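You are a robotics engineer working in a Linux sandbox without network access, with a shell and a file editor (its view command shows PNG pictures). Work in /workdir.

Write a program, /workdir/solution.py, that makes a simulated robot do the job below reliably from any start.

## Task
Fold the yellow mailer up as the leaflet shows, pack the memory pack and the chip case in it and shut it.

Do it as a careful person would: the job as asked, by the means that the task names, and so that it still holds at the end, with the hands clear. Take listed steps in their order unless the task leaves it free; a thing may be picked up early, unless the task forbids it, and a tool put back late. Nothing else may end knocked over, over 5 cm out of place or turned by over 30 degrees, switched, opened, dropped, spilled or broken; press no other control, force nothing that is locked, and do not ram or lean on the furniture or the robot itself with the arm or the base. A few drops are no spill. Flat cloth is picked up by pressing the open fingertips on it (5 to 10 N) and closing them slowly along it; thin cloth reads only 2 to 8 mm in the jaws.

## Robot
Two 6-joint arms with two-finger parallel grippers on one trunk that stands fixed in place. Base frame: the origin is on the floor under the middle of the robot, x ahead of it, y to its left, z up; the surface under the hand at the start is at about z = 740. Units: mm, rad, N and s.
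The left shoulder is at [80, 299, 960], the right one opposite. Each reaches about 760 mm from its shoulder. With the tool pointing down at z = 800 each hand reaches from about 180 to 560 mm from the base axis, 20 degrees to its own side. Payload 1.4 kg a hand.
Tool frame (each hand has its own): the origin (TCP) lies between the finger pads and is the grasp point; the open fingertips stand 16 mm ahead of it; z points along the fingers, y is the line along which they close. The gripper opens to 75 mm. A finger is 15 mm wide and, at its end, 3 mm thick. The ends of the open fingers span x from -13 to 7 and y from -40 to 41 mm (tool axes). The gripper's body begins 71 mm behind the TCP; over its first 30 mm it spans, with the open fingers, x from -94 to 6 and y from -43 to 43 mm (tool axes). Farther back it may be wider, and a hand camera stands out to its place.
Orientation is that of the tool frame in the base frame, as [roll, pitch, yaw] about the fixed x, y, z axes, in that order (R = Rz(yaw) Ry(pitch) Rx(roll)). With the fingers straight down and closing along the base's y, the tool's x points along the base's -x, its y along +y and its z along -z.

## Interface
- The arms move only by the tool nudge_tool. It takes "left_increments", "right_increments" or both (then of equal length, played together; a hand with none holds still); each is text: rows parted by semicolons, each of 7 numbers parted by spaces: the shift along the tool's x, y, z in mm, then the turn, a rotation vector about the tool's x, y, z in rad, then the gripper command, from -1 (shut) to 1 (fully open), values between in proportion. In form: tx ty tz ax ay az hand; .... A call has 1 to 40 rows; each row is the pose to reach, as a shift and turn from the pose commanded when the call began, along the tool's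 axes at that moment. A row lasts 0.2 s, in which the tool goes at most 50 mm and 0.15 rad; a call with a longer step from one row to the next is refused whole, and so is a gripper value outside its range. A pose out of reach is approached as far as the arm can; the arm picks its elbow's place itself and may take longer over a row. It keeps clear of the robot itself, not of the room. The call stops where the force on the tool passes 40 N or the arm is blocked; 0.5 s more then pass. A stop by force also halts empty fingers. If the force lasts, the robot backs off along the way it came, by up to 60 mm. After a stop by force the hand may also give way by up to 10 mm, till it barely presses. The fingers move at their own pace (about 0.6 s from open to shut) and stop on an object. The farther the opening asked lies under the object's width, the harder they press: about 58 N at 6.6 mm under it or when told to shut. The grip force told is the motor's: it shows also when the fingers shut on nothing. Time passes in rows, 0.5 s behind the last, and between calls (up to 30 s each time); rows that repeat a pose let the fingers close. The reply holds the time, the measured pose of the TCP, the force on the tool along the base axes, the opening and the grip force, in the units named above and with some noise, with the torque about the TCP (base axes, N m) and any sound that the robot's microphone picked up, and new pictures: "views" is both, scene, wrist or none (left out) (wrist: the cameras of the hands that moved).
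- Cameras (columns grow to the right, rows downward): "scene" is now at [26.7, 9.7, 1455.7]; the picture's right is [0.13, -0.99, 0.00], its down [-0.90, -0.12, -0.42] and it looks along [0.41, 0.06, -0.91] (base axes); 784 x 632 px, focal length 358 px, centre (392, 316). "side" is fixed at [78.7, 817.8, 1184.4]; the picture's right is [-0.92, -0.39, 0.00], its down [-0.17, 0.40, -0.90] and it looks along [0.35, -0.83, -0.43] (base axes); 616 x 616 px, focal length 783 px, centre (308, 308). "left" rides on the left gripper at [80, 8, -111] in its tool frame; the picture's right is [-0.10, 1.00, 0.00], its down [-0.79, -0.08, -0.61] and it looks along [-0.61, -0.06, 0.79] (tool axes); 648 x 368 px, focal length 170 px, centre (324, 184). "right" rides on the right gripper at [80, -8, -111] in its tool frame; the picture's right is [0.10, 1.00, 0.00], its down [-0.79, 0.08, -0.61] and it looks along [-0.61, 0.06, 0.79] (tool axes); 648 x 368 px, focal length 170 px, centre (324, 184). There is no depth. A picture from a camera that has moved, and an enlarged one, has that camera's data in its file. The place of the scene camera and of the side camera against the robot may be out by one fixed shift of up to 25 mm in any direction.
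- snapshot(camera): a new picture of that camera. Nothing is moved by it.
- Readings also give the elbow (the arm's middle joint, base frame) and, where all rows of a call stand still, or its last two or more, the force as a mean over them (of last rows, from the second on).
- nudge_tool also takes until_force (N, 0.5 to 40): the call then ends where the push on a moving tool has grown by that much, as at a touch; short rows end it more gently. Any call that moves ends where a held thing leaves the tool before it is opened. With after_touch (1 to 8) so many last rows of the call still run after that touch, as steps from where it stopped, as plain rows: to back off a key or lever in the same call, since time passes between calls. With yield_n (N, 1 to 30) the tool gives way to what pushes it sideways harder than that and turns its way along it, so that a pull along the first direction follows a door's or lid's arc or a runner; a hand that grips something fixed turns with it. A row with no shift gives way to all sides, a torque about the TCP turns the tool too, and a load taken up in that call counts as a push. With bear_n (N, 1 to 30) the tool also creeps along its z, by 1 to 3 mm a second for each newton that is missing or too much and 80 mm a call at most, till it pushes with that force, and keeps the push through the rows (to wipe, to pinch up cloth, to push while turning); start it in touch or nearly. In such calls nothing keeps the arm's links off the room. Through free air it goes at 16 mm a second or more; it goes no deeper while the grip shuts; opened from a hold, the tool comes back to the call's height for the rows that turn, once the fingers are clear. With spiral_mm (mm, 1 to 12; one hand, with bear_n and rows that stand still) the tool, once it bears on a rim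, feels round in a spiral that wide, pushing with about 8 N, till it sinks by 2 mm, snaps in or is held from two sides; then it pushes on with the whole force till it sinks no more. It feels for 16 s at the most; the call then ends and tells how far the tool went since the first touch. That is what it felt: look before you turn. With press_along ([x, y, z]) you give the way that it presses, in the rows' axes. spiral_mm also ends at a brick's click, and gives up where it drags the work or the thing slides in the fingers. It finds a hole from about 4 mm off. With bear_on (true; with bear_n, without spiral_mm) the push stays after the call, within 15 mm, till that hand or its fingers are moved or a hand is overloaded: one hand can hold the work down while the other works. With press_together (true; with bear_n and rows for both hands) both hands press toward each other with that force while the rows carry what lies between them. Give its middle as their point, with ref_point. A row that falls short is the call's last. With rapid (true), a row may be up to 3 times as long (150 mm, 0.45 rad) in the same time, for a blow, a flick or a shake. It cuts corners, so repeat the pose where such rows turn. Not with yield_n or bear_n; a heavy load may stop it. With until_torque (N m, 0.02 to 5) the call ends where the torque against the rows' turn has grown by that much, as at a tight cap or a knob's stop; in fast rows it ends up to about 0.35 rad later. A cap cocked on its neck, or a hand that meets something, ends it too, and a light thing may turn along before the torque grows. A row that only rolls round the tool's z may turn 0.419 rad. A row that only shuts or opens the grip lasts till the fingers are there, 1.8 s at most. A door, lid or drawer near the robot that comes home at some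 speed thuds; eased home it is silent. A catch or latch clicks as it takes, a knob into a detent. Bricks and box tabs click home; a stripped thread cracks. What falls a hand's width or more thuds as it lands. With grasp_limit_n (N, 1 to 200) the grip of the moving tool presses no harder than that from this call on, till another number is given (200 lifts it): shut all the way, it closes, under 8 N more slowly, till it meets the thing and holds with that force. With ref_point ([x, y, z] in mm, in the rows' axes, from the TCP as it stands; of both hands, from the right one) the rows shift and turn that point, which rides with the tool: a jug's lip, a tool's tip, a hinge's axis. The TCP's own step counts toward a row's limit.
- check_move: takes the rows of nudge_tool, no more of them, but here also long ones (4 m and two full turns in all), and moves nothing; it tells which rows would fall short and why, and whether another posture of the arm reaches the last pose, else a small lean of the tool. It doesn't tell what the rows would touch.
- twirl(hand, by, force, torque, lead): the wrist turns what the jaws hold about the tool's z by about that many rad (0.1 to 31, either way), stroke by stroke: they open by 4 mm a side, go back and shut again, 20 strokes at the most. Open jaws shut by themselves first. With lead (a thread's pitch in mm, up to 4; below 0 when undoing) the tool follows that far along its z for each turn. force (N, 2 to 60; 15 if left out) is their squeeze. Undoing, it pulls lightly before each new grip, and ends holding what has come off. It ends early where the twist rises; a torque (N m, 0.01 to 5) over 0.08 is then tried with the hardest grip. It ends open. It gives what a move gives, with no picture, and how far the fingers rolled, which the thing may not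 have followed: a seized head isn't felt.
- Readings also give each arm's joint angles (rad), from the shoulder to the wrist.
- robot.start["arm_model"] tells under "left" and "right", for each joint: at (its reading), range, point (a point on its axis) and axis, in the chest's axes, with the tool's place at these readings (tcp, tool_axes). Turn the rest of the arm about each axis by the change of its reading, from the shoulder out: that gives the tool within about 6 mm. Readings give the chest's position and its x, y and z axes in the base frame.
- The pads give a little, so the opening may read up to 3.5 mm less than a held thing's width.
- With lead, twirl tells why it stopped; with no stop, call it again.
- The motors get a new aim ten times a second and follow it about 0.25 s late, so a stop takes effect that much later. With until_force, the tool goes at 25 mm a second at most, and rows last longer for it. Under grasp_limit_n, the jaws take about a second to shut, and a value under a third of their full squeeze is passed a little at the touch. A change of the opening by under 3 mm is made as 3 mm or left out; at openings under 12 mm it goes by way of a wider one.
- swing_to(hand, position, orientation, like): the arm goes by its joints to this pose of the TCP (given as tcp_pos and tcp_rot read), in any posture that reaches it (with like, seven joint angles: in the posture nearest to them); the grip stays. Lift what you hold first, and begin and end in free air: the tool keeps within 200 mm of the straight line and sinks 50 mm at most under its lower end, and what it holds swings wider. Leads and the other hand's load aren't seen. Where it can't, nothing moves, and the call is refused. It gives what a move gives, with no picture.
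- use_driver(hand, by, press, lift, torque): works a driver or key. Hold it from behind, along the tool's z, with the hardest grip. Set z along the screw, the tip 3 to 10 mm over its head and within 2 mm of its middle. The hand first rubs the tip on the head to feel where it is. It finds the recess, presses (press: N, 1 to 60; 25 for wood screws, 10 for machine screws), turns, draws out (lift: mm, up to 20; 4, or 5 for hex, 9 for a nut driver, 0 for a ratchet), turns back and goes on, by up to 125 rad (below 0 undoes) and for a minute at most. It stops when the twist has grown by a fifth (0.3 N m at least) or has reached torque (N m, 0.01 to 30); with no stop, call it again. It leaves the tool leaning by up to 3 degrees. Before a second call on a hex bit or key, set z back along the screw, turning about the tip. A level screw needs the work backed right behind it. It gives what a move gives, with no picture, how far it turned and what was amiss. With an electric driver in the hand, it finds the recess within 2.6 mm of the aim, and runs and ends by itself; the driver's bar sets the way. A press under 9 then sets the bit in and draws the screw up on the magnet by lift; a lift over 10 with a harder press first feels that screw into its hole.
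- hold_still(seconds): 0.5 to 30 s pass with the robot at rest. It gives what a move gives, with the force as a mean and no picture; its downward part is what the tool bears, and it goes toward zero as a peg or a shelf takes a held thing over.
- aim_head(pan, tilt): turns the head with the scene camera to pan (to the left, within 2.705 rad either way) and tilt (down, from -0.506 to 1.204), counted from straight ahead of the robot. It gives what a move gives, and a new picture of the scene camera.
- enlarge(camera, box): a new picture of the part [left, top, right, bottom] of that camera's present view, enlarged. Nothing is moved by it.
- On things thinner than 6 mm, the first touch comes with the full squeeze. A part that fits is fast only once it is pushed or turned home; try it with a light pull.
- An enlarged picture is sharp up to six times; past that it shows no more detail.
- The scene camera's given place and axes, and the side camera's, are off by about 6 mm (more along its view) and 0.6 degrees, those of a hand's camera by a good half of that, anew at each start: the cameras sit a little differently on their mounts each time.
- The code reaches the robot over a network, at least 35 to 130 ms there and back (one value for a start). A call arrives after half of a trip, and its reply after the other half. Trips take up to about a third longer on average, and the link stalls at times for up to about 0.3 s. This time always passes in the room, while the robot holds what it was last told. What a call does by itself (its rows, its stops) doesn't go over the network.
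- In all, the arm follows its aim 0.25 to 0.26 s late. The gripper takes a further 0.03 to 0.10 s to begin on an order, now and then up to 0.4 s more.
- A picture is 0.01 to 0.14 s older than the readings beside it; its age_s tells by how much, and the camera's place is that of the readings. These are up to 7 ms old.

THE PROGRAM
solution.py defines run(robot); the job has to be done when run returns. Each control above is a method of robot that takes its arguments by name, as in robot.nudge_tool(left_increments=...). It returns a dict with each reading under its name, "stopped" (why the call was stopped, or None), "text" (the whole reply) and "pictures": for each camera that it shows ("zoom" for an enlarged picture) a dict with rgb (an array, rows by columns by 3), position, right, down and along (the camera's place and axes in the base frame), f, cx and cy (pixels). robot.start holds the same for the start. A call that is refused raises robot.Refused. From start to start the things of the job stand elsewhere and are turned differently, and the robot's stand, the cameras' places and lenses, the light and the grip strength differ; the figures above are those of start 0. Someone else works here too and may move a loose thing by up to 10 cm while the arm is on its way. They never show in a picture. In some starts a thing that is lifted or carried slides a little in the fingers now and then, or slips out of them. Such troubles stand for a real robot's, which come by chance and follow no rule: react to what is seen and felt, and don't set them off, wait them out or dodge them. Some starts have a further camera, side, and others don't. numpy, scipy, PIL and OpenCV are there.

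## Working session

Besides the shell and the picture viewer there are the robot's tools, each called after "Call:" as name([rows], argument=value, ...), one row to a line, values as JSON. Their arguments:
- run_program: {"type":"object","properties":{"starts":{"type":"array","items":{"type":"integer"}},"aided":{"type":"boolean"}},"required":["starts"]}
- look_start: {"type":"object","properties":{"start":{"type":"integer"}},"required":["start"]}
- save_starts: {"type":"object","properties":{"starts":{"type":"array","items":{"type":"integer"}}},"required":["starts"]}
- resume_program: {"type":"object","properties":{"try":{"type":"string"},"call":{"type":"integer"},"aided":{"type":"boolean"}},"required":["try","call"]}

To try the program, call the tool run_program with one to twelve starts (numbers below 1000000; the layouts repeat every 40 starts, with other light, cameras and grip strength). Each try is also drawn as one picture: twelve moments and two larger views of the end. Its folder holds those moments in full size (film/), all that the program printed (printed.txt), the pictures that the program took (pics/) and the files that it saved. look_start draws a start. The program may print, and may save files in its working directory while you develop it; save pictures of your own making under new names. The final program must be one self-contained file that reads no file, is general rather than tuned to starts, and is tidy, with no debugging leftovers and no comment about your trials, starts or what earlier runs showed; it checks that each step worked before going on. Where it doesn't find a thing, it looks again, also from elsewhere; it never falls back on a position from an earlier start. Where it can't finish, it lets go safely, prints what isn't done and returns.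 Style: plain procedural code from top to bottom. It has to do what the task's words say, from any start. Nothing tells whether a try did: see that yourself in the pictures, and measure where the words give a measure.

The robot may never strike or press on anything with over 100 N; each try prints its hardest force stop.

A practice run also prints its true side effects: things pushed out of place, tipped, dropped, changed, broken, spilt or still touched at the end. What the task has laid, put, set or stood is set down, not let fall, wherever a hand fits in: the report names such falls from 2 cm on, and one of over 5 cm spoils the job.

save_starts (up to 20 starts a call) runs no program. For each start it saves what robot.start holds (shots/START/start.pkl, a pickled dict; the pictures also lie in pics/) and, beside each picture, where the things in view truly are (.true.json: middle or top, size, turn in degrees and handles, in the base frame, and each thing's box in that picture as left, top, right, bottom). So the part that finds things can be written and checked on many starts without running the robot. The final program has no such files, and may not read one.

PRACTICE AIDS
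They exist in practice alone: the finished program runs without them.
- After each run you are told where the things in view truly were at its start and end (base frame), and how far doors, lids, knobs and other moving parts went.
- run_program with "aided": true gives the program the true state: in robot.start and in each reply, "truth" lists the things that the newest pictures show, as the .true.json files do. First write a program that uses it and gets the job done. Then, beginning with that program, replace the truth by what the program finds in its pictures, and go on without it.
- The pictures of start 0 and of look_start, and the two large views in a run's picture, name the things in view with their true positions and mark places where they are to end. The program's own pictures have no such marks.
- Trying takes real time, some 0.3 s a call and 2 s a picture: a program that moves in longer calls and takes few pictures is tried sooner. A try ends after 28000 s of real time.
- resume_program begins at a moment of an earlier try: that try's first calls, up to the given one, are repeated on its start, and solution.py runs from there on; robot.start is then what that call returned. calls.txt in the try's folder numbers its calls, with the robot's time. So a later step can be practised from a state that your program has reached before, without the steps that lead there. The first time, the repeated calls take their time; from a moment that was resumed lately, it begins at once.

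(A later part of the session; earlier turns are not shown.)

View /tmp/m.png

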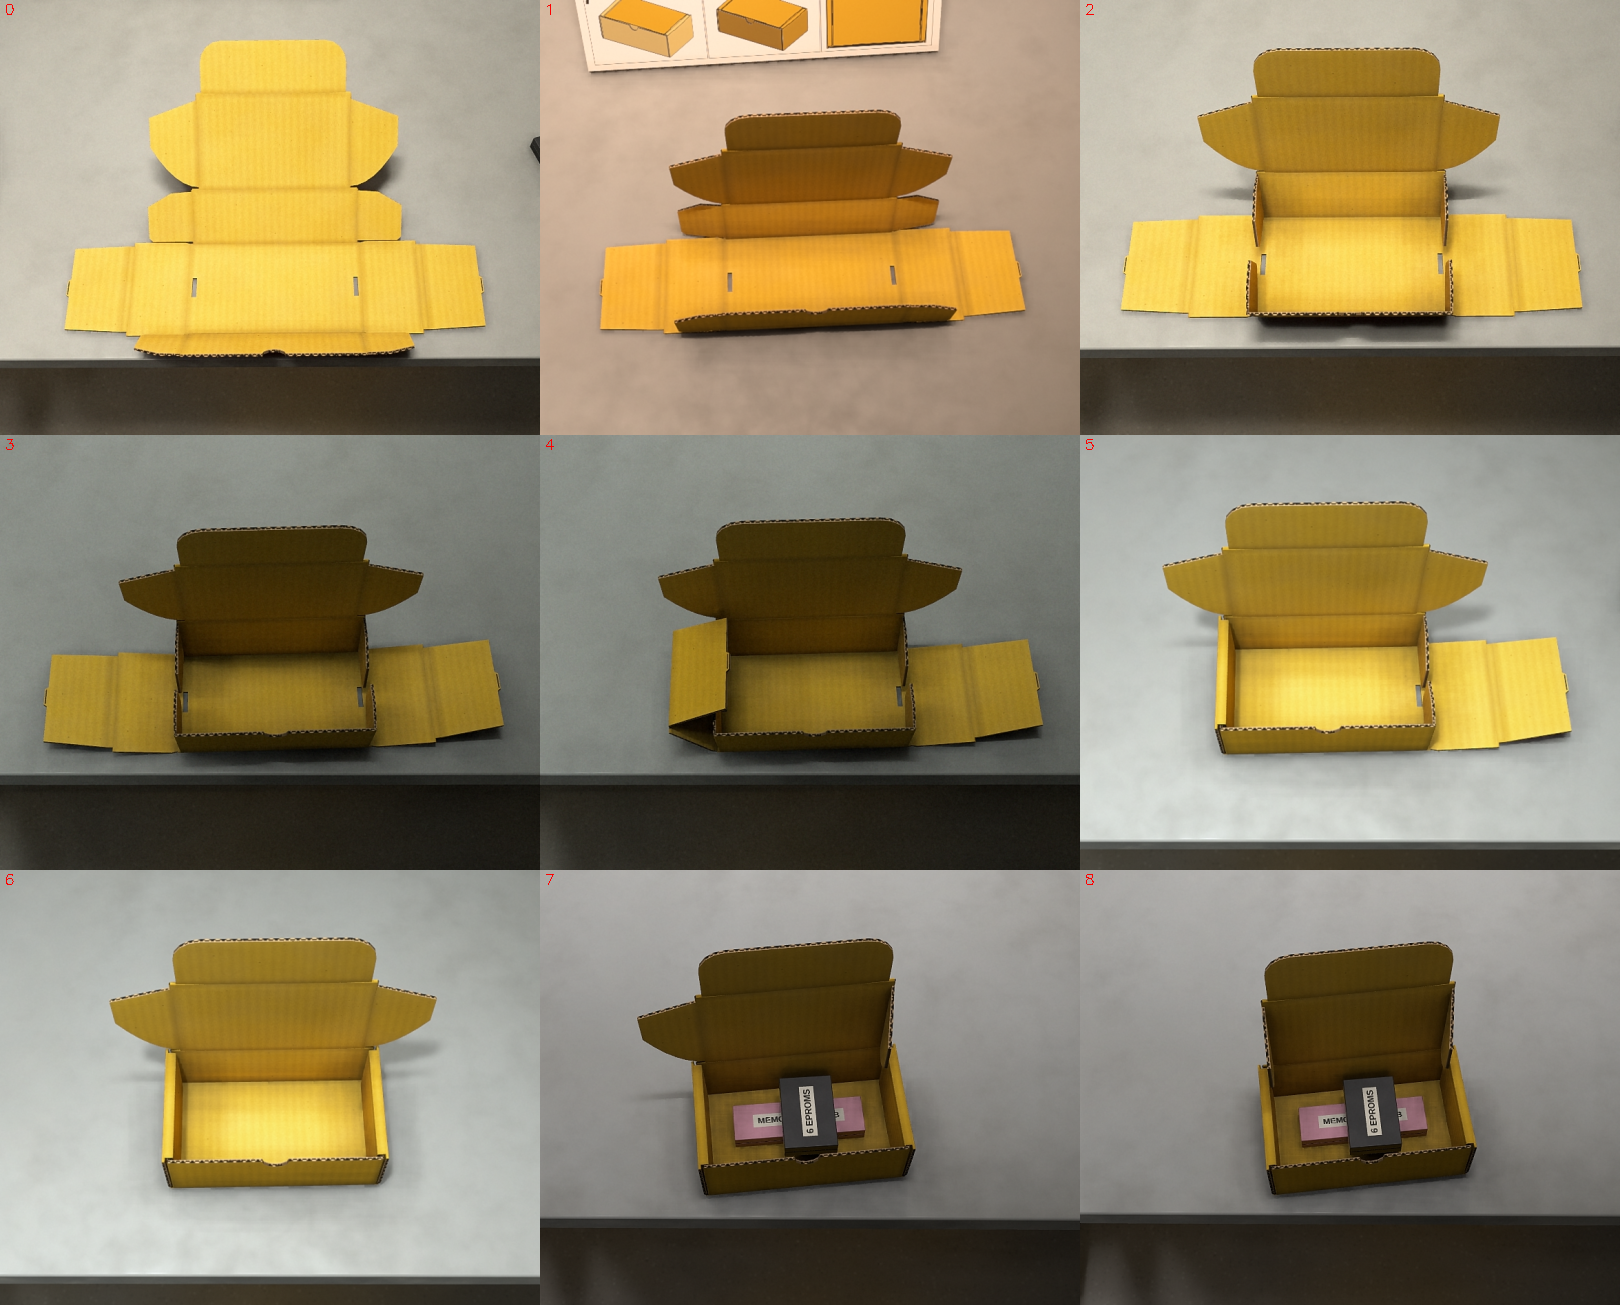

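```bash
cd /workdir; wc -l src/*; cat src/a_base.py src/b_model.py
```

```text
  331 src/a_base.py
  131 src/b_model.py
  103 src/c_vision.py
   89 src/e_cal.py
  532 src/f_steps.py
  106 src/g_run.py
 1292 total
"""Fold the yellow mailer, pack the memory pack and the chip case in it and shut it."""

import re
from collections import namedtuple

import cv2
import numpy as np
from scipy.ndimage import map_coordinates
from scipy.optimize import least_squares
from scipy.spatial.transform import Rotation

HANDS = ("left", "right")
OTHER = dict(left="right", right="left")
SIDE = dict(left=-1, right=1)
TABLE_Z = 740.0
CARD = 2.8

arms = {}    # per hand: kinematics, calibration and the state of its command
world = {}   # the robot, the scene camera and what is known of the mailer


class Trouble(Exception):
    """A step did not go as planned."""


# ---------------------------------------------------------------- geometry

def unit(v):
    return np.asarray(v, float) / np.linalg.norm(v)


def pose(position, rotation=np.eye(3)):
    T = np.eye(4)
    T[:3, :3] = rotation
    T[:3, 3] = position
    return T


def spin(rotation_vector):
    return cv2.Rodrigues(np.asarray(rotation_vector, float))[0]


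def rotvec(rotation):
    return Rotation.from_matrix(rotation).as_rotvec()


def twist(x):
    return pose(x[:3], spin(x[3:6]))


def about(point, axis, angle):
    R = spin(np.asarray(axis, float) * angle)
    return pose(point - R @ point, R)


def flat_pose(x, y, yaw, height=CARD / 2):
    return twist([x, y, TABLE_Z + height, 0, 0, np.radians(yaw)])


def yaw_of(T):
    return np.degrees(np.arctan2(T[1, 0], T[0, 0]))


def inverse(T):
    return pose(-T[:3, :3].T @ T[:3, 3], T[:3, :3].T)


def carry(T, points):
    return np.asarray(points, float) @ T[:3, :3].T + T[:3, 3]


def difference(A, B):
    """The shift and turn that lead from B to A."""
    return np.r_[A[:3, 3] - B[:3, 3], rotvec(A[:3, :3] @ B[:3, :3].T)]


def close(A, B, distance, degrees):
    d = difference(A, B)
    return np.linalg.norm(d[:3]) < distance and np.linalg.norm(d[3:]) < np.radians(degrees)


def blend(A, B, t):
    d = difference(B, A) * t
    return pose(A[:3, 3] + d[:3], spin(d[3:]) @ A[:3, :3])


# ---------------------------------------------------------------- arms
# A hand's pose is that of the end of its fingertips, with the tool's axes.
# A stance is such a pose, the push to give there (force and moment) and the opening of the jaws.

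Stance = namedtuple("Stance", "pose push jaws")

JOINTS = [0, 1, 3, 4, 5, 6]
TIP = pose([0.5, 0, 16])
USUAL_POSTURE = np.array([0.3, 0.6, 1.5, 0.8, 1.57, 0.0])
NO_PUSH = np.zeros(6)
OPEN = 75.0
# A joint moves only while its command leads it by its friction, and gives under load like a spring.
FRICTION = np.array([7.0, 16.5, 16.0, 15.0, 14.5, 14.0]) / 1000
FRICTION_AT_REACH = np.array([0.0, 15.0, 0.0, 0.0, 0.0, 0.0]) / 1000
SAG = np.array([0.0, -3.2, -3.2, -0.6, -1.0, 0.5]) / 1000
STIFFNESS = np.array([80.0, 80.0, 80.0, 10.0, 10.0, 10.0]) * 1000
MOST_TRIM = np.array([0.04, 0.04, 0.04, 0.12, 0.12, 0.05])


def joint_chain(arm, q):
    """The TCP's pose at these joint angles, and its Jacobian."""
    T = np.eye(4)
    axes, points = [], []
    for axis, point, angle in zip(arm["axes"], arm["points"], q - arm["at"]):
        axes.append(T[:3, :3] @ axis)
        points.append(carry(T, point))
        T = T @ about(point, axis, angle)
    T = T @ arm["tcp"]
    return T, np.vstack([np.cross(axes, T[:3, 3] - points).T, np.transpose(axes)])


def solve_chain(arm, T, q):
    """Joint angles near q that put the TCP at T, or None."""
    weight = np.array([1, 1, 1, 300, 300, 300])
    for _ in range(60):
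        now, jacobian = joint_chain(arm, q)
        error = difference(T, now) * weight
        if np.abs(error).max() < 0.02:
            return q
        jacobian = jacobian * weight[:, None]
        step = np.linalg.solve(jacobian.T @ jacobian + 4 * np.eye(6), jacobian.T @ error)
        q = q + step * min(1, 0.3 / np.abs(step).max())
    return None


def tip_at(arm, q):
    """Where the fingertips truly are at these joint readings."""
    return arm["base"] @ joint_chain(arm, q + arm["offsets"])[0] @ TIP


def joints_for(arm, T, q=USUAL_POSTURE):
    """The joint readings near q at which the fingertips truly are at T, or None out of reach."""
    q = solve_chain(arm, inverse(arm["base"]) @ T @ inverse(TIP), q + arm["offsets"])
    if q is None:
        return None
    q = q - arm["offsets"]
    if np.any(q < arm["range"][:, 0] + 0.04) or np.any(q > arm["range"][:, 1] - 0.04) or q[2] < 0.3:
        return None
    return q


def tip(hand):
    return tip_at(arms[hand], arms[hand]["q"])


def aim(hand):
    """The stance that the hand was last sent to, without its push."""
    return Stance(tip_at(arms[hand], arms[hand]["goal"]), NO_PUSH, arms[hand]["jaws"])


def take_readings(reply):
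    for hand, arm in arms.items():
        read = pose(reply[hand + "_tcp_pos"], Rotation.from_euler("xyz", reply[hand + "_tcp_rot"]).as_matrix())
        rough = np.array(reply[hand + "_joint angles"])[JOINTS]
        q = solve_chain(arm, read, rough)
        arm.update(q=rough if q is None else q, gap=reply[hand + "_finger_gap"])
    return reply


def relax(*hands):
    """Take the place where a hand has got to as its goal."""
    for hand in hands:
        arms[hand].update(goal=arms[hand]["q"], slack=np.zeros(6), trim=np.zeros(6))


def set_up_arms(robot):
    start = robot.start
    world.update(robot=robot, clicks=0)
    chest = pose(start["chest position"], Rotation.from_matrix(np.transpose(start["chest axes"])).as_matrix())
    for hand, side in SIDE.items():
        model = start["arm_model"][hand]
        camera_axes = [[0.098 * side, -0.787, -0.609], [0.995, 0.077 * side, 0.06 * side], [0, -0.612, 0.791]]
        bracket = inverse(TIP) @ pose([80.4, -7.8 * side, -111], Rotation.from_matrix(camera_axes).as_matrix())
        arms[hand] = dict(
            axes=np.array([chest[:3, :3] @ unit(model["axis"][j]) for j in JOINTS]),
            points=carry(chest, model["point"])[JOINTS],
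            at=np.array(model["at"])[JOINTS],
            range=np.array(model["range"])[JOINTS],
            tcp=chest @ pose(model["tcp"], Rotation.from_matrix(np.transpose(model["tool_axes"])).as_matrix()),
            bracket=bracket, mount=bracket, base=np.eye(4), offsets=np.zeros(6), sightings=[], touches=[],
            push=NO_PUSH, jaws=OPEN)
    take_readings(start)
    relax(*HANDS)
    for arm in arms.values():
        arm["command"] = np.r_[arm["q"], 1]


def commanded_step(hand, start, end):
    return inverse(joint_chain(arms[hand], start[:6])[0]) @ joint_chain(arms[hand], end[:6])[0]


def in_short_steps(rows):
    """These rows (per hand, six joint angles and the gripper command), with more put in where steps are long."""
    last, short = {hand: arms[hand]["command"] for hand in rows[0]}, []
    for row in rows:
        steps = [commanded_step(hand, last[hand], row[hand]) for hand in row]
        size = max(max(np.linalg.norm(T[:3, 3]) / 46, np.linalg.norm(rotvec(T[:3, :3])) / 0.14) for T in steps)
        parts = int(size) + 1
        for k in range(1, parts + 1):
            short.append({hand: last[hand] + (row[hand] - last[hand]) * k / parts for hand in row})
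        last = row
    return short


def send(rows, options):
    """Send rows to the robot in as few calls as it takes."""
    while rows:
        rows = in_short_steps(rows)
        texts, taken = {hand: [] for hand in rows[0]}, 0
        for row in rows[:40]:
            moves = {hand: commanded_step(hand, arms[hand]["command"], row[hand]) for hand in row}
            if any(np.linalg.norm(rotvec(T[:3, :3])) > 2.4 for T in moves.values()):
                break
            for hand, T in moves.items():
                texts[hand].append(" ".join("%.5f" % x for x in (*T[:3, 3], *rotvec(T[:3, :3]), row[hand][6])))
            taken += 1
        increments = {hand + "_increments": ";".join(text) for hand, text in texts.items()}
        reply = take_readings(world["robot"].nudge_tool(**increments, **options))
        world["clicks"] += len(re.findall(r"heard:.*click", reply["text"]))
        if not reply["stopped"] and "out of reach" not in reply["text"]:
            for hand, command in rows[taken - 1].items():
                arms[hand]["command"] = command
            rows = rows[taken:]
            continue
        # A stop sets the command of both arms back to where they are.
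        standing = {hand: arm["command"] for hand, arm in arms.items()}
        let_go = re.search(r"row (\d+).*held thing left", reply["text"])
        done = min(int(let_go[1]) if let_go else 0, len(rows) - 1)
        for hand, arm in arms.items():
            arm["command"] = np.r_[arm["q"], rows[done].get(hand, standing[hand])[6]]
        if not let_go:
            relax(*HANDS)
            for arm in arms.values():
                arm["push"] = NO_PUSH
            raise Trouble("the arms were stopped (%s)" % (reply["stopped"] or "out of reach"))
        rows = [{**standing, **row} for row in rows[done:]]


def play(paths, repeats=1, **options):
    """Run joint paths (per hand, one entry a row), leading each joint by its friction and by the push wanted."""
    rows = [{} for _ in range(max(len(path) for path in paths.values()) + repeats)]
    for hand, path in paths.items():
        arm = arms[hand]
        for row, (q, push, jaws) in zip(rows, path + [path[-1]] * len(rows)):
            arm.update(slack=np.clip(arm["slack"] + (q - arm["goal"]) / 0.002, -1, 1), goal=q, push=push, jaws=jaws)
            T, jacobian = joint_chain(arm, q + arm["offsets"])
            torque = jacobian.T @ np.r_[push[:3], push[3:] + np.cross(T[:3, :3] @ TIP[:3, 3], push[:3])]
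            friction = (FRICTION + FRICTION_AT_REACH * np.sin(q[1])) * arm["slack"]
            row[hand] = np.r_[q + SAG + arm["trim"] + friction + torque / STIFFNESS, 2 * jaws / OPEN - 1]
    send(rows, options)


def reachable_joints(hand, T, q=USUAL_POSTURE):
    q = joints_for(arms[hand], T, q)
    if q is None:
        raise Trouble("the %s hand cannot reach %s" % (hand, np.round(T[:3, 3])))
    return q


def straight(hand, way, speed):
    """The joint path that takes a hand straight through these stances at this speed (mm/s)."""
    q, path = arms[hand]["goal"], []
    last = aim(hand)._replace(push=arms[hand]["push"])
    for step in way:
        d, more_push = difference(step.pose, last.pose), step.push - last.push
        length = max(np.linalg.norm(d[:3]), 150 * np.linalg.norm(d[3:]), 2 * np.linalg.norm(more_push[:3]))
        count = int(length / (0.2 * speed)) + 1
        for t in np.arange(1, count + 1) / count:
            q = reachable_joints(hand, blend(last.pose, step.pose, t), q)
            path.append((q, last.push + more_push * t, last.jaws + (step.jaws - last.jaws) * t))
        last = step
    return path


def move(ways, speed=120):
    """Move one hand or both, each through its list of stances."""
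    play({hand: straight(hand, way, speed) for hand, way in ways.items()})


def go(hand, way, speed=120):
    move({hand: way}, speed)


def swing(stances):
    """Move one hand or both to a stance by the joints; for free air only."""
    paths = {}
    for hand, target in stances.items():
        start, end = arms[hand]["goal"], reachable_joints(hand, target.pose)
        count = int(np.max(np.abs(end - start) / [0.09, 0.09, 0.11, 0.13, 0.13, 0.13])) + 2
        paths[hand] = [(q, NO_PUSH, target.jaws) for q in np.linspace(start, end, count + 1)[1:]]
    play(paths)


def follow(ways, speed=60):
    """Go through stances one by one, making up for what the load holds a hand back."""
    for steps in zip(*ways.values()):
        move({hand: [step] for hand, step in zip(ways, steps)}, speed)
        for hand in ways:
            arm = arms[hand]
            arm["trim"] = np.clip(arm["trim"] + 0.7 * (arm["goal"] - arm["q"]), -MOST_TRIM, MOST_TRIM)


def drop_trim(hand):
    arms[hand]["trim"] = np.zeros(6)


def settle(hand):
    """Bring a hand that is in free air exactly to where it was sent."""
    arm = arms[hand]
    for _ in range(4):
        if close(aim(hand).pose, tip(hand), 0.8, 5):
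            return
        error = arm["goal"] - arm["q"]
        back = (error * arm["slack"] < 0.001) & (np.abs(error) > 0.0015)
        arm["trim"] = np.where(back, 0.5 * error, arm["trim"] + error)
        arm["slack"] = np.where(back, 0.85 * np.sign(error), arm["slack"])
        play({hand: [(arm["goal"], NO_PUSH, arm["jaws"])]})


def grip(hand, jaws, force=200):
    play({hand: [(arms[hand]["goal"], arms[hand]["push"], jaws)]}, repeats=3, grasp_limit_n=force)


def wait(seconds):
    take_readings(world["robot"].hold_still(seconds=seconds))


# ---------------------------------------------------------------- the mailer
# Mailer frame: origin in the middle of the floor, u to the right, v toward the lid, z up.

def both_halves(half):
    return half + [(-u, v) for u, v in half[::-1]]


def mailer_panels():
    """Each panel's parent, a point of its crease, the way it leads off from there and its flat outline."""
    panels = {
        "floor": (None, None, None, both_halves([(90.8, -51.5), (90.8, 51.5)])),
        "front": ("floor", (0, -51.5), (0, -1), both_halves([(0, -101), (7, -103.5), (10, -110.3), (87.5, -110.3), (87.5, -51.5)])),
        "back": ("floor", (0, 51.5), (0, 1), both_halves([(87.5, 51.5), (87.5, 110.6)])),
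        "lid": ("back", (0, 110.6), (0, 1), both_halves([(79.2, 110.6), (79.2, 210.4)])),
        "tuck": ("lid", (0, 210.4), (0, 1), both_halves([(74.7, 210.4), (74.7, 240.6), (72.6, 250.2), (63.9, 259.3), (53.7, 262.2)]))}
    ear = [(87.5, 54.5), (130.3, 54.5), (134.4, 58.6), (134.4, 92.3), (109.5, 106.6), (87.5, 108.3)]
    flaps = {
        "front ear": ("front", 87.5, [(u, -v) for u, v in ear[::-1]]),
        "back ear": ("back", 87.5, ear),
        "wing": ("lid", 79.2, [(79.2, 112.8), (87.9, 114.1), (97.1, 118.1), (107.5, 126.2), (118, 138), (129, 154.5),
                               (129, 185.4), (79.2, 202.9)]),
        "outer": ("floor", 90.8, [(90.8, -52.9), (149.8, -52.9), (149.8, 52.9), (90.8, 52.9)]),
        "top": ("outer", 149.8, [(149.8, -49), (156.5, -49), (156.5, 49), (149.8, 49)]),
        "inner": ("top", 156.5, [(156.5, -49), (212.9, -45.8), (212.9, -10), (216.5, -9), (216.5, 9), (212.9, 10),
                                 (212.9, 45.8), (156.5, 49)])}
    for hand, side in zip(HANDS, (-1, 1)):
        for name, (parent, u, outline) in flaps.items():
            panels[hand + " " + name] = (parent if parent in panels else hand + " " + parent, (side * u, 0), (side, 0),
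                                         [(side * u, v) for u, v in outline[::side]])
    return panels


PANELS = mailer_panels()


def panel_poses(folds):
    """What carries each panel from the flat blank to its place at these folds (degrees), in the mailer frame."""
    poses = {}
    for name, (parent, point, way, _) in PANELS.items():
        poses[name] = np.eye(4) if parent is None else poses[parent] @ about(
            np.array([*point, 0.0]), [way[1], -way[0], 0], np.radians(folds[name]))
    return poses


def free_edges():
    """Points along the free edges of the flat blank, and the way that each edge runs with the card on its left."""
    runs = [
        [(10, -110.3), (87.5, -110.3)],
        [(87.5, -108.3), (109.5, -106.6), (134.4, -92.3), (134.4, -58.6), (130.3, -54.5)],
        [(134, -52.9), (149.8, -52.9)], [(149.8, -49), (212.9, -45.8), (212.9, -10.5)],
        [(212.9, 10.5), (212.9, 45.8), (149.8, 49)], [(149.8, 52.9), (134, 52.9)],
        [(130.3, 54.5), (134.4, 58.6), (134.4, 92.3), (109.5, 106.6), (87.5, 108.3)],
        [(80, 112.8), (87.9, 114.1), (97.1, 118.1), (107.5, 126.2), (118, 138), (129, 154.5), (129, 185.4), (80, 202.9)],
        [(74.7, 210.4), (74.7, 240.6), (72.6, 250.2), (63.9, 259.3), (53.7, 262.2), (0, 262.2)],
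        [(81.6, -10.8), (81.6, 10.8), (86.2, 10.8), (86.2, -10.8), (81.6, -10.8)]]
    points, tangents = [], []
    for corners in runs:
        for a, b in zip(np.array(corners), np.array(corners[1:])):
            count = max(1, int(np.linalg.norm(b - a) / 4))
            for side in (1, -1):
                for t in (np.arange(count) + 0.5) / count:
                    points.append([*((a + t * (b - a)) * [side, 1]), CARD / 2])
                    tangents.append([*(unit(b - a) * [1, side]), 0])
    return np.array(points), np.array(tangents)


BLANK_POINTS, BLANK_TANGENTS = free_edges()


# ---------------------------------------------------------------- stances
# Stances are written in the mailer frame as for the right hand, and mirrored for the left.

U, V, UP = np.eye(3)
FRONT_CREASE, BACK_CREASE, SIDE_CREASE = -51.5 * V, 51.5 * V, 90.8 * U
WORK = flat_pose(380, 0, -90)       # where the mailer is folded
ASKEW = flat_pose(386, 0, -47.5)    # where both hands have room for the first fold


def ray(way, angle):
    """The level direction way, raised by this angle (degrees)."""
    return way * np.cos(np.radians(angle)) + UP * np.sin(np.radians(angle))


def bearing(angle):
    return U * np.cos(np.radians(angle)) + V * np.sin(np.radians(angle))


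def leaning(lean, toward, camera):
    """The axes of a hand that leans from upright toward one bearing, with its camera toward another."""
    z = -ray(bearing(toward), 90 - lean)
    y = unit(np.cross(z, bearing(camera)))
    return np.c_[np.cross(y, z), y, z]


def stance(hand, point, axes, push=(0, 0, 0), jaws=0, finger=0, lever=(0, 0, 0), frame=None):
    """With finger 1 or -1 that finger is on the point, not the middle; the push acts lever away from there."""
    frame = world["box"] if frame is None else frame
    pad = finger * jaws / 2 * axes[:, 1]
    T, force, moment = pose(point - pad, axes), np.array(push, float), np.cross(pad + lever, push)
    if hand == "left":
        T = np.diag([-1, 1, 1, 1]) @ T @ np.diag([1, -1, 1, 1])
        force, moment = force * [-1, 1, 1], moment * [1, -1, -1]
    return Stance(frame @ T, np.r_[frame[:3, :3] @ force, frame[:3, :3] @ moment], jaws)


def moved(hand, start, *shifts):
    """Stances without push that lie by these shifts off another."""
    shifts = [world["box"][:3, :3] @ (np.array(shift, float) * [SIDE[hand], 1, 1]) for shift in shifts]
    return [Stance(pose(shift) @ start.pose, NO_PUSH, start.jaws) for shift in shifts]


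def rest(*hands):
    """Swing hands out to the sides, clear of the scene camera's view."""
    swing({hand: stance(hand, [480, -150, 190], leaning(0, 0, -90), frame=WORK) for hand in hands})


def approach(hand, target, *shifts):
    """Come from rest toward a stance, by way of places that lie by these shifts off it."""
    first, *others = moved(hand, target, *shifts)
    swing({hand: first})
    if others:
        go(hand, others)


def leave(hand, *shifts):
    """Stop pushing and go back to rest, by way of places that lie by these shifts off the present one."""
    drop_trim(hand)
    go(hand, moved(hand, aim(hand), (0, 0, 0), *shifts))
    rest(hand)
```

```bash
cd /workdir; cat src/c_vision.py src/e_cal.py
```

```text
# ---------------------------------------------------------------- pictures

def reported_camera(picture):
    axes = np.c_[picture["right"], picture["down"], picture["along"]]
    return pose(picture["position"], Rotation.from_matrix(axes).as_matrix())


def project(picture, to_camera, points):
    p = carry(to_camera, points)
    return p[..., :2] / np.maximum(p[..., 2:], 1) * picture["f"] + [picture["cx"] - 0.5, picture["cy"] - 0.5]


def sample(image, pixels, outside=np.nan):
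    return map_coordinates(image, [pixels[..., 1], pixels[..., 0]], order=1, cval=outside)


def snapshot(camera_name):
    return world["robot"].snapshot(camera=camera_name)["pictures"][camera_name]


def zoom_on(to_camera, points, margin):
    """An enlarged picture of these points from the scene camera."""
    pixels = project(world["scene"], to_camera, points)
    size = np.array(world["scene"]["rgb"].shape[1::-1])
    low, high = pixels.min(0) - margin, pixels.max(0) + margin
    half = size / 2 * np.clip(np.max((high - low) / size), 1 / 6, 1)
    middle = np.clip((low + high) / 2, half, size - half)
    box = [int(x) for x in np.r_[middle - half, middle + half]]
    return world["robot"].enlarge(camera="scene", box=box)["pictures"]["zoom"]


def yellowness(rgb):
    rgb = rgb.astype(np.float32)
    return np.minimum(rgb[..., 0], 1.2 * rgb[..., 1]) - rgb[..., 2]


# ---------------------------------------------------------------- seeing the flat blank

def search_blank(picture, camera):
    """The flat blank's rough pose: its shape is tried at every place and turn on the table."""
    step, half = 5.0, 60
    xs, ys = np.arange(-150, 1000, step), np.arange(-650, 650, step)
    grid = np.stack(np.broadcast_arrays(xs[:, None], ys, TABLE_Z + CARD), -1)
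    rgb = picture["rgb"]
    level = yellowness(rgb) / (rgb.max(2) + 20.0)
    score = np.clip((level - 0.3) * 8, -1, 1) * (rgb.max(2) > 70)
    table = sample(score, project(picture, inverse(camera), grid), 0).astype(np.float32)
    best = (-np.inf, None)
    for yaw in range(0, 360, 4):
        shape = np.zeros((2 * half + 1, 2 * half + 1), np.uint8)
        for *_, outline in PANELS.values():
            corners = np.array(outline) @ flat_pose(0, 0, yaw)[:2, :2].T / step + half
            cv2.fillPoly(shape, [np.round(corners[:, ::-1]).astype(np.int32)], 1)
        kernel = 2.0 * shape - cv2.dilate(shape, np.ones((9, 9), np.uint8))
        _, value, _, (j, i) = cv2.minMaxLoc(cv2.matchTemplate(table, kernel.astype(np.float32), cv2.TM_CCORR))
        best = max(best, (value, flat_pose(xs[i + half], ys[j + half], yaw)), key=lambda item: item[0])
    return best[1]


def fit_blank(picture, to_camera, reaches=(25, 18, 12, 8, 4, 3, 2)):
    """Refine the flat blank's pose in the camera's frame on its outline; None if it does not fit."""
    yellow = cv2.GaussianBlur(yellowness(picture["rgb"]), (0, 0), 0.7)
    light = picture["rgb"].max(2).astype(np.float32)
    for reach in reaches:
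        pixels = project(picture, to_camera, BLANK_POINTS)
        along = project(picture, to_camera, BLANK_POINTS + 0.1 * BLANK_TANGENTS) - pixels
        normals = along[:, ::-1] * [-1, 1] / (np.linalg.norm(along, axis=1)[:, None] + 1e-9)
        offsets = np.arange(-reach - 1, reach + 1.01, 0.5)
        profile = sample(yellow, pixels[:, None] + offsets[:, None] * normals[:, None])
        good = np.isfinite(profile).all(1)
        drop, offsets = np.nan_to_num(profile[:, :-4] - profile[:, 4:]), offsets[2:-2]
        best = np.argmax(drop * (1 - 0.5 * (offsets / reach) ** 2), 1)
        peak = drop[np.arange(len(drop)), best]
        weight = np.clip(drop - 0.6 * peak[:, None], 0, None) * (np.abs(offsets - offsets[best, None]) < 2.1)
        found = pixels + normals * ((weight * offsets).sum(1) / (weight.sum(1) + 1e-9))[:, None]
        good &= (peak > 20) & (sample(light, found + 6 * normals, 0) > 60)
        if good.sum() < 80:
            return None

        def misfit(x):
            shifted = project(picture, to_camera @ twist(x), BLANK_POINTS[good])
            return np.r_[((shifted - found[good]) * normals[good]).sum(1), x[3:] * 3 * reach]

        fit = least_squares(misfit, np.zeros(6), loss="cauchy", f_scale=reach / 6, x_scale=[1] * 3 + [0.01] * 3)
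        to_camera = to_camera @ twist(fit.x)
    return to_camera if np.mean(np.abs(fit.fun) < 0.5) > 0.7 else None


def find_blank():
    """Find the flat blank with the scene camera, and take that camera's true pose from it."""
    for pan, tilt in ((0, 1.1), (0.15, 1.0), (-0.15, 1.0), (0, 0.85)):
        world["scene"] = world["robot"].aim_head(pan=pan, tilt=tilt)["pictures"]["scene"]
        camera = reported_camera(world["scene"])
        to_camera = inverse(camera) @ search_blank(world["scene"], camera)
        to_camera = fit_blank(zoom_on(to_camera, BLANK_POINTS, 15), to_camera)
        if to_camera is not None:
            seen = camera @ to_camera
            box = flat_pose(*seen[:2, 3], yaw_of(seen))
            world.update(box=box, camera=box @ inverse(to_camera), folds=dict.fromkeys(PANELS, 0))
            return
    raise Trouble("the flat mailer is not to be seen")


# ---------------------------------------------------------------- calibration

VIEWS = [([120, -20, 130], 0, 0, -90), ([130, 20, 90], 25, 0, -30), ([120, -40, 80], 35, -70, -90),
         ([100, 60, 110], 20, -45, 0), ([150, -60, 70], 40, 0, -90), ([110, 110, 100], 30, -60, -120),
         ([150, 0, 60], 40, -70, 0), ([100, 0, 120], 15, 0, -140), ([100, 0, 70], 45, -30, -30)]
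TOUCHES = [([120, 0, 1.4], 0, 0, -90), ([100, -20, 1.4], 30, -70, -90), ([110, 20, 1.4], 30, 0, -30)]


def fit_arm(arm):
    """Fit the arm's joint offsets, its base and its camera's mount to what it has seen and touched."""
    spread = np.r_[[0.06] * 6, [20] * 3, [0.01] * 3, [4] * 3, [0.007] * 3]

    def model(y):
        x = y * spread
        return dict(offsets=x[:6], base=twist(x[6:12]), mount=arm["bracket"] @ twist(x[12:]))

    def misfit(y):
        trial = {**arm, **model(y)}
        seen = [difference(T, tip_at(trial, q) @ trial["mount"]) * [1, 1, 1, 200, 200, 200]
                for q, T in arm["sightings"]]
        felt = [2 * (tip_at(trial, q)[2, 3] - height) for q, height in arm["touches"]]
        return np.concatenate(seen + [felt, 0.6 * y])

    arm.update(model(least_squares(misfit, np.zeros(18), loss="soft_l1", f_scale=1.5).x))


def sight_blank(hand):
    """Measure the true pose of the hand's camera against the flat blank, and add it to the arm's calibration."""
    arm = arms[hand]
    picture = snapshot(hand)
    camera = tip(hand) @ arm["mount"]
    to_camera = None
    if arm["sightings"]:
        to_camera = fit_blank(picture, inverse(camera) @ world["box"], (14, 10, 6, 4, 3, 2))
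    if to_camera is None:
        to_camera = fit_blank(picture, inverse(camera) @ search_blank(picture, camera))
    if to_camera is not None:
        arm["sightings"].append((arm["q"], world["box"] @ inverse(to_camera)))
        fit_arm(arm)


def sight_from(views):
    """Calibrate both arms from these views of the blank, which has to lie still meanwhile."""
    for _ in range(3):
        box, counts = world["box"], {hand: len(arms[hand]["sightings"]) for hand in HANDS}
        frame = flat_pose(np.clip(box[0, 3], 370, 400), 0.5 * box[1, 3], -90)
        for point, *lean in views:
            swing({hand: stance(hand, point, leaning(*lean), frame=frame) for hand in HANDS})
            wait(0.5)
            for hand in HANDS:
                sight_blank(hand)
        rest(*HANDS)
        look()
        if not close(box, world["box"], 2.5, 1):
            for hand, arm in arms.items():
                del arm["sightings"][counts[hand]:]
                fit_arm(arm)
        elif all(len(arms[hand]["sightings"]) > counts[hand] + len(views) / 2 for hand in HANDS):
            return
    raise Trouble("the hand cameras do not make out the mailer")


def centre_world():
    """Shift all that is known so that it agrees with the arms' readings, which tell where the robot stands."""
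    errors = [(joint_chain(arm, q)[0] @ TIP - tip_at(arm, q))[:2, 3]
              for arm in arms.values() for q, _ in arm["sightings"]]
    shift = pose([*np.mean(errors, 0), 0])
    world.update(box=shift @ world["box"], camera=shift @ world["camera"])
    for arm in arms.values():
        arm["sightings"] = [(q, shift @ T) for q, T in arm["sightings"]]
        fit_arm(arm)


def touch_blank():
    """Calibrate the height of the fingertips by touching the blank."""
    for point, *lean in TOUCHES:
        down = {hand: stance(hand, point, leaning(*lean), -4 * UP, frame=WORK) for hand in HANDS}
        swing({hand: moved(hand, down[hand], (0, 0, 50))[0] for hand in HANDS})
        move({hand: moved(hand, down[hand], (0, 0, 12)) for hand in HANDS})
        move({hand: moved(hand, down[hand], (0, 0, 0)) + [down[hand]] for hand in HANDS}, 30)
        for hand, arm in arms.items():
            lowest_corner = np.abs(tip(hand)[2, :2]) @ [4, 2.5]
            arm["touches"].append((arm["q"], TABLE_Z + CARD + lowest_corner - 0.2))
        move({hand: moved(hand, down[hand], (0, 0, 0), (0, 0, 50)) for hand in HANDS})
    rest(*HANDS)
    for arm in arms.values():
        fit_arm(arm)
```

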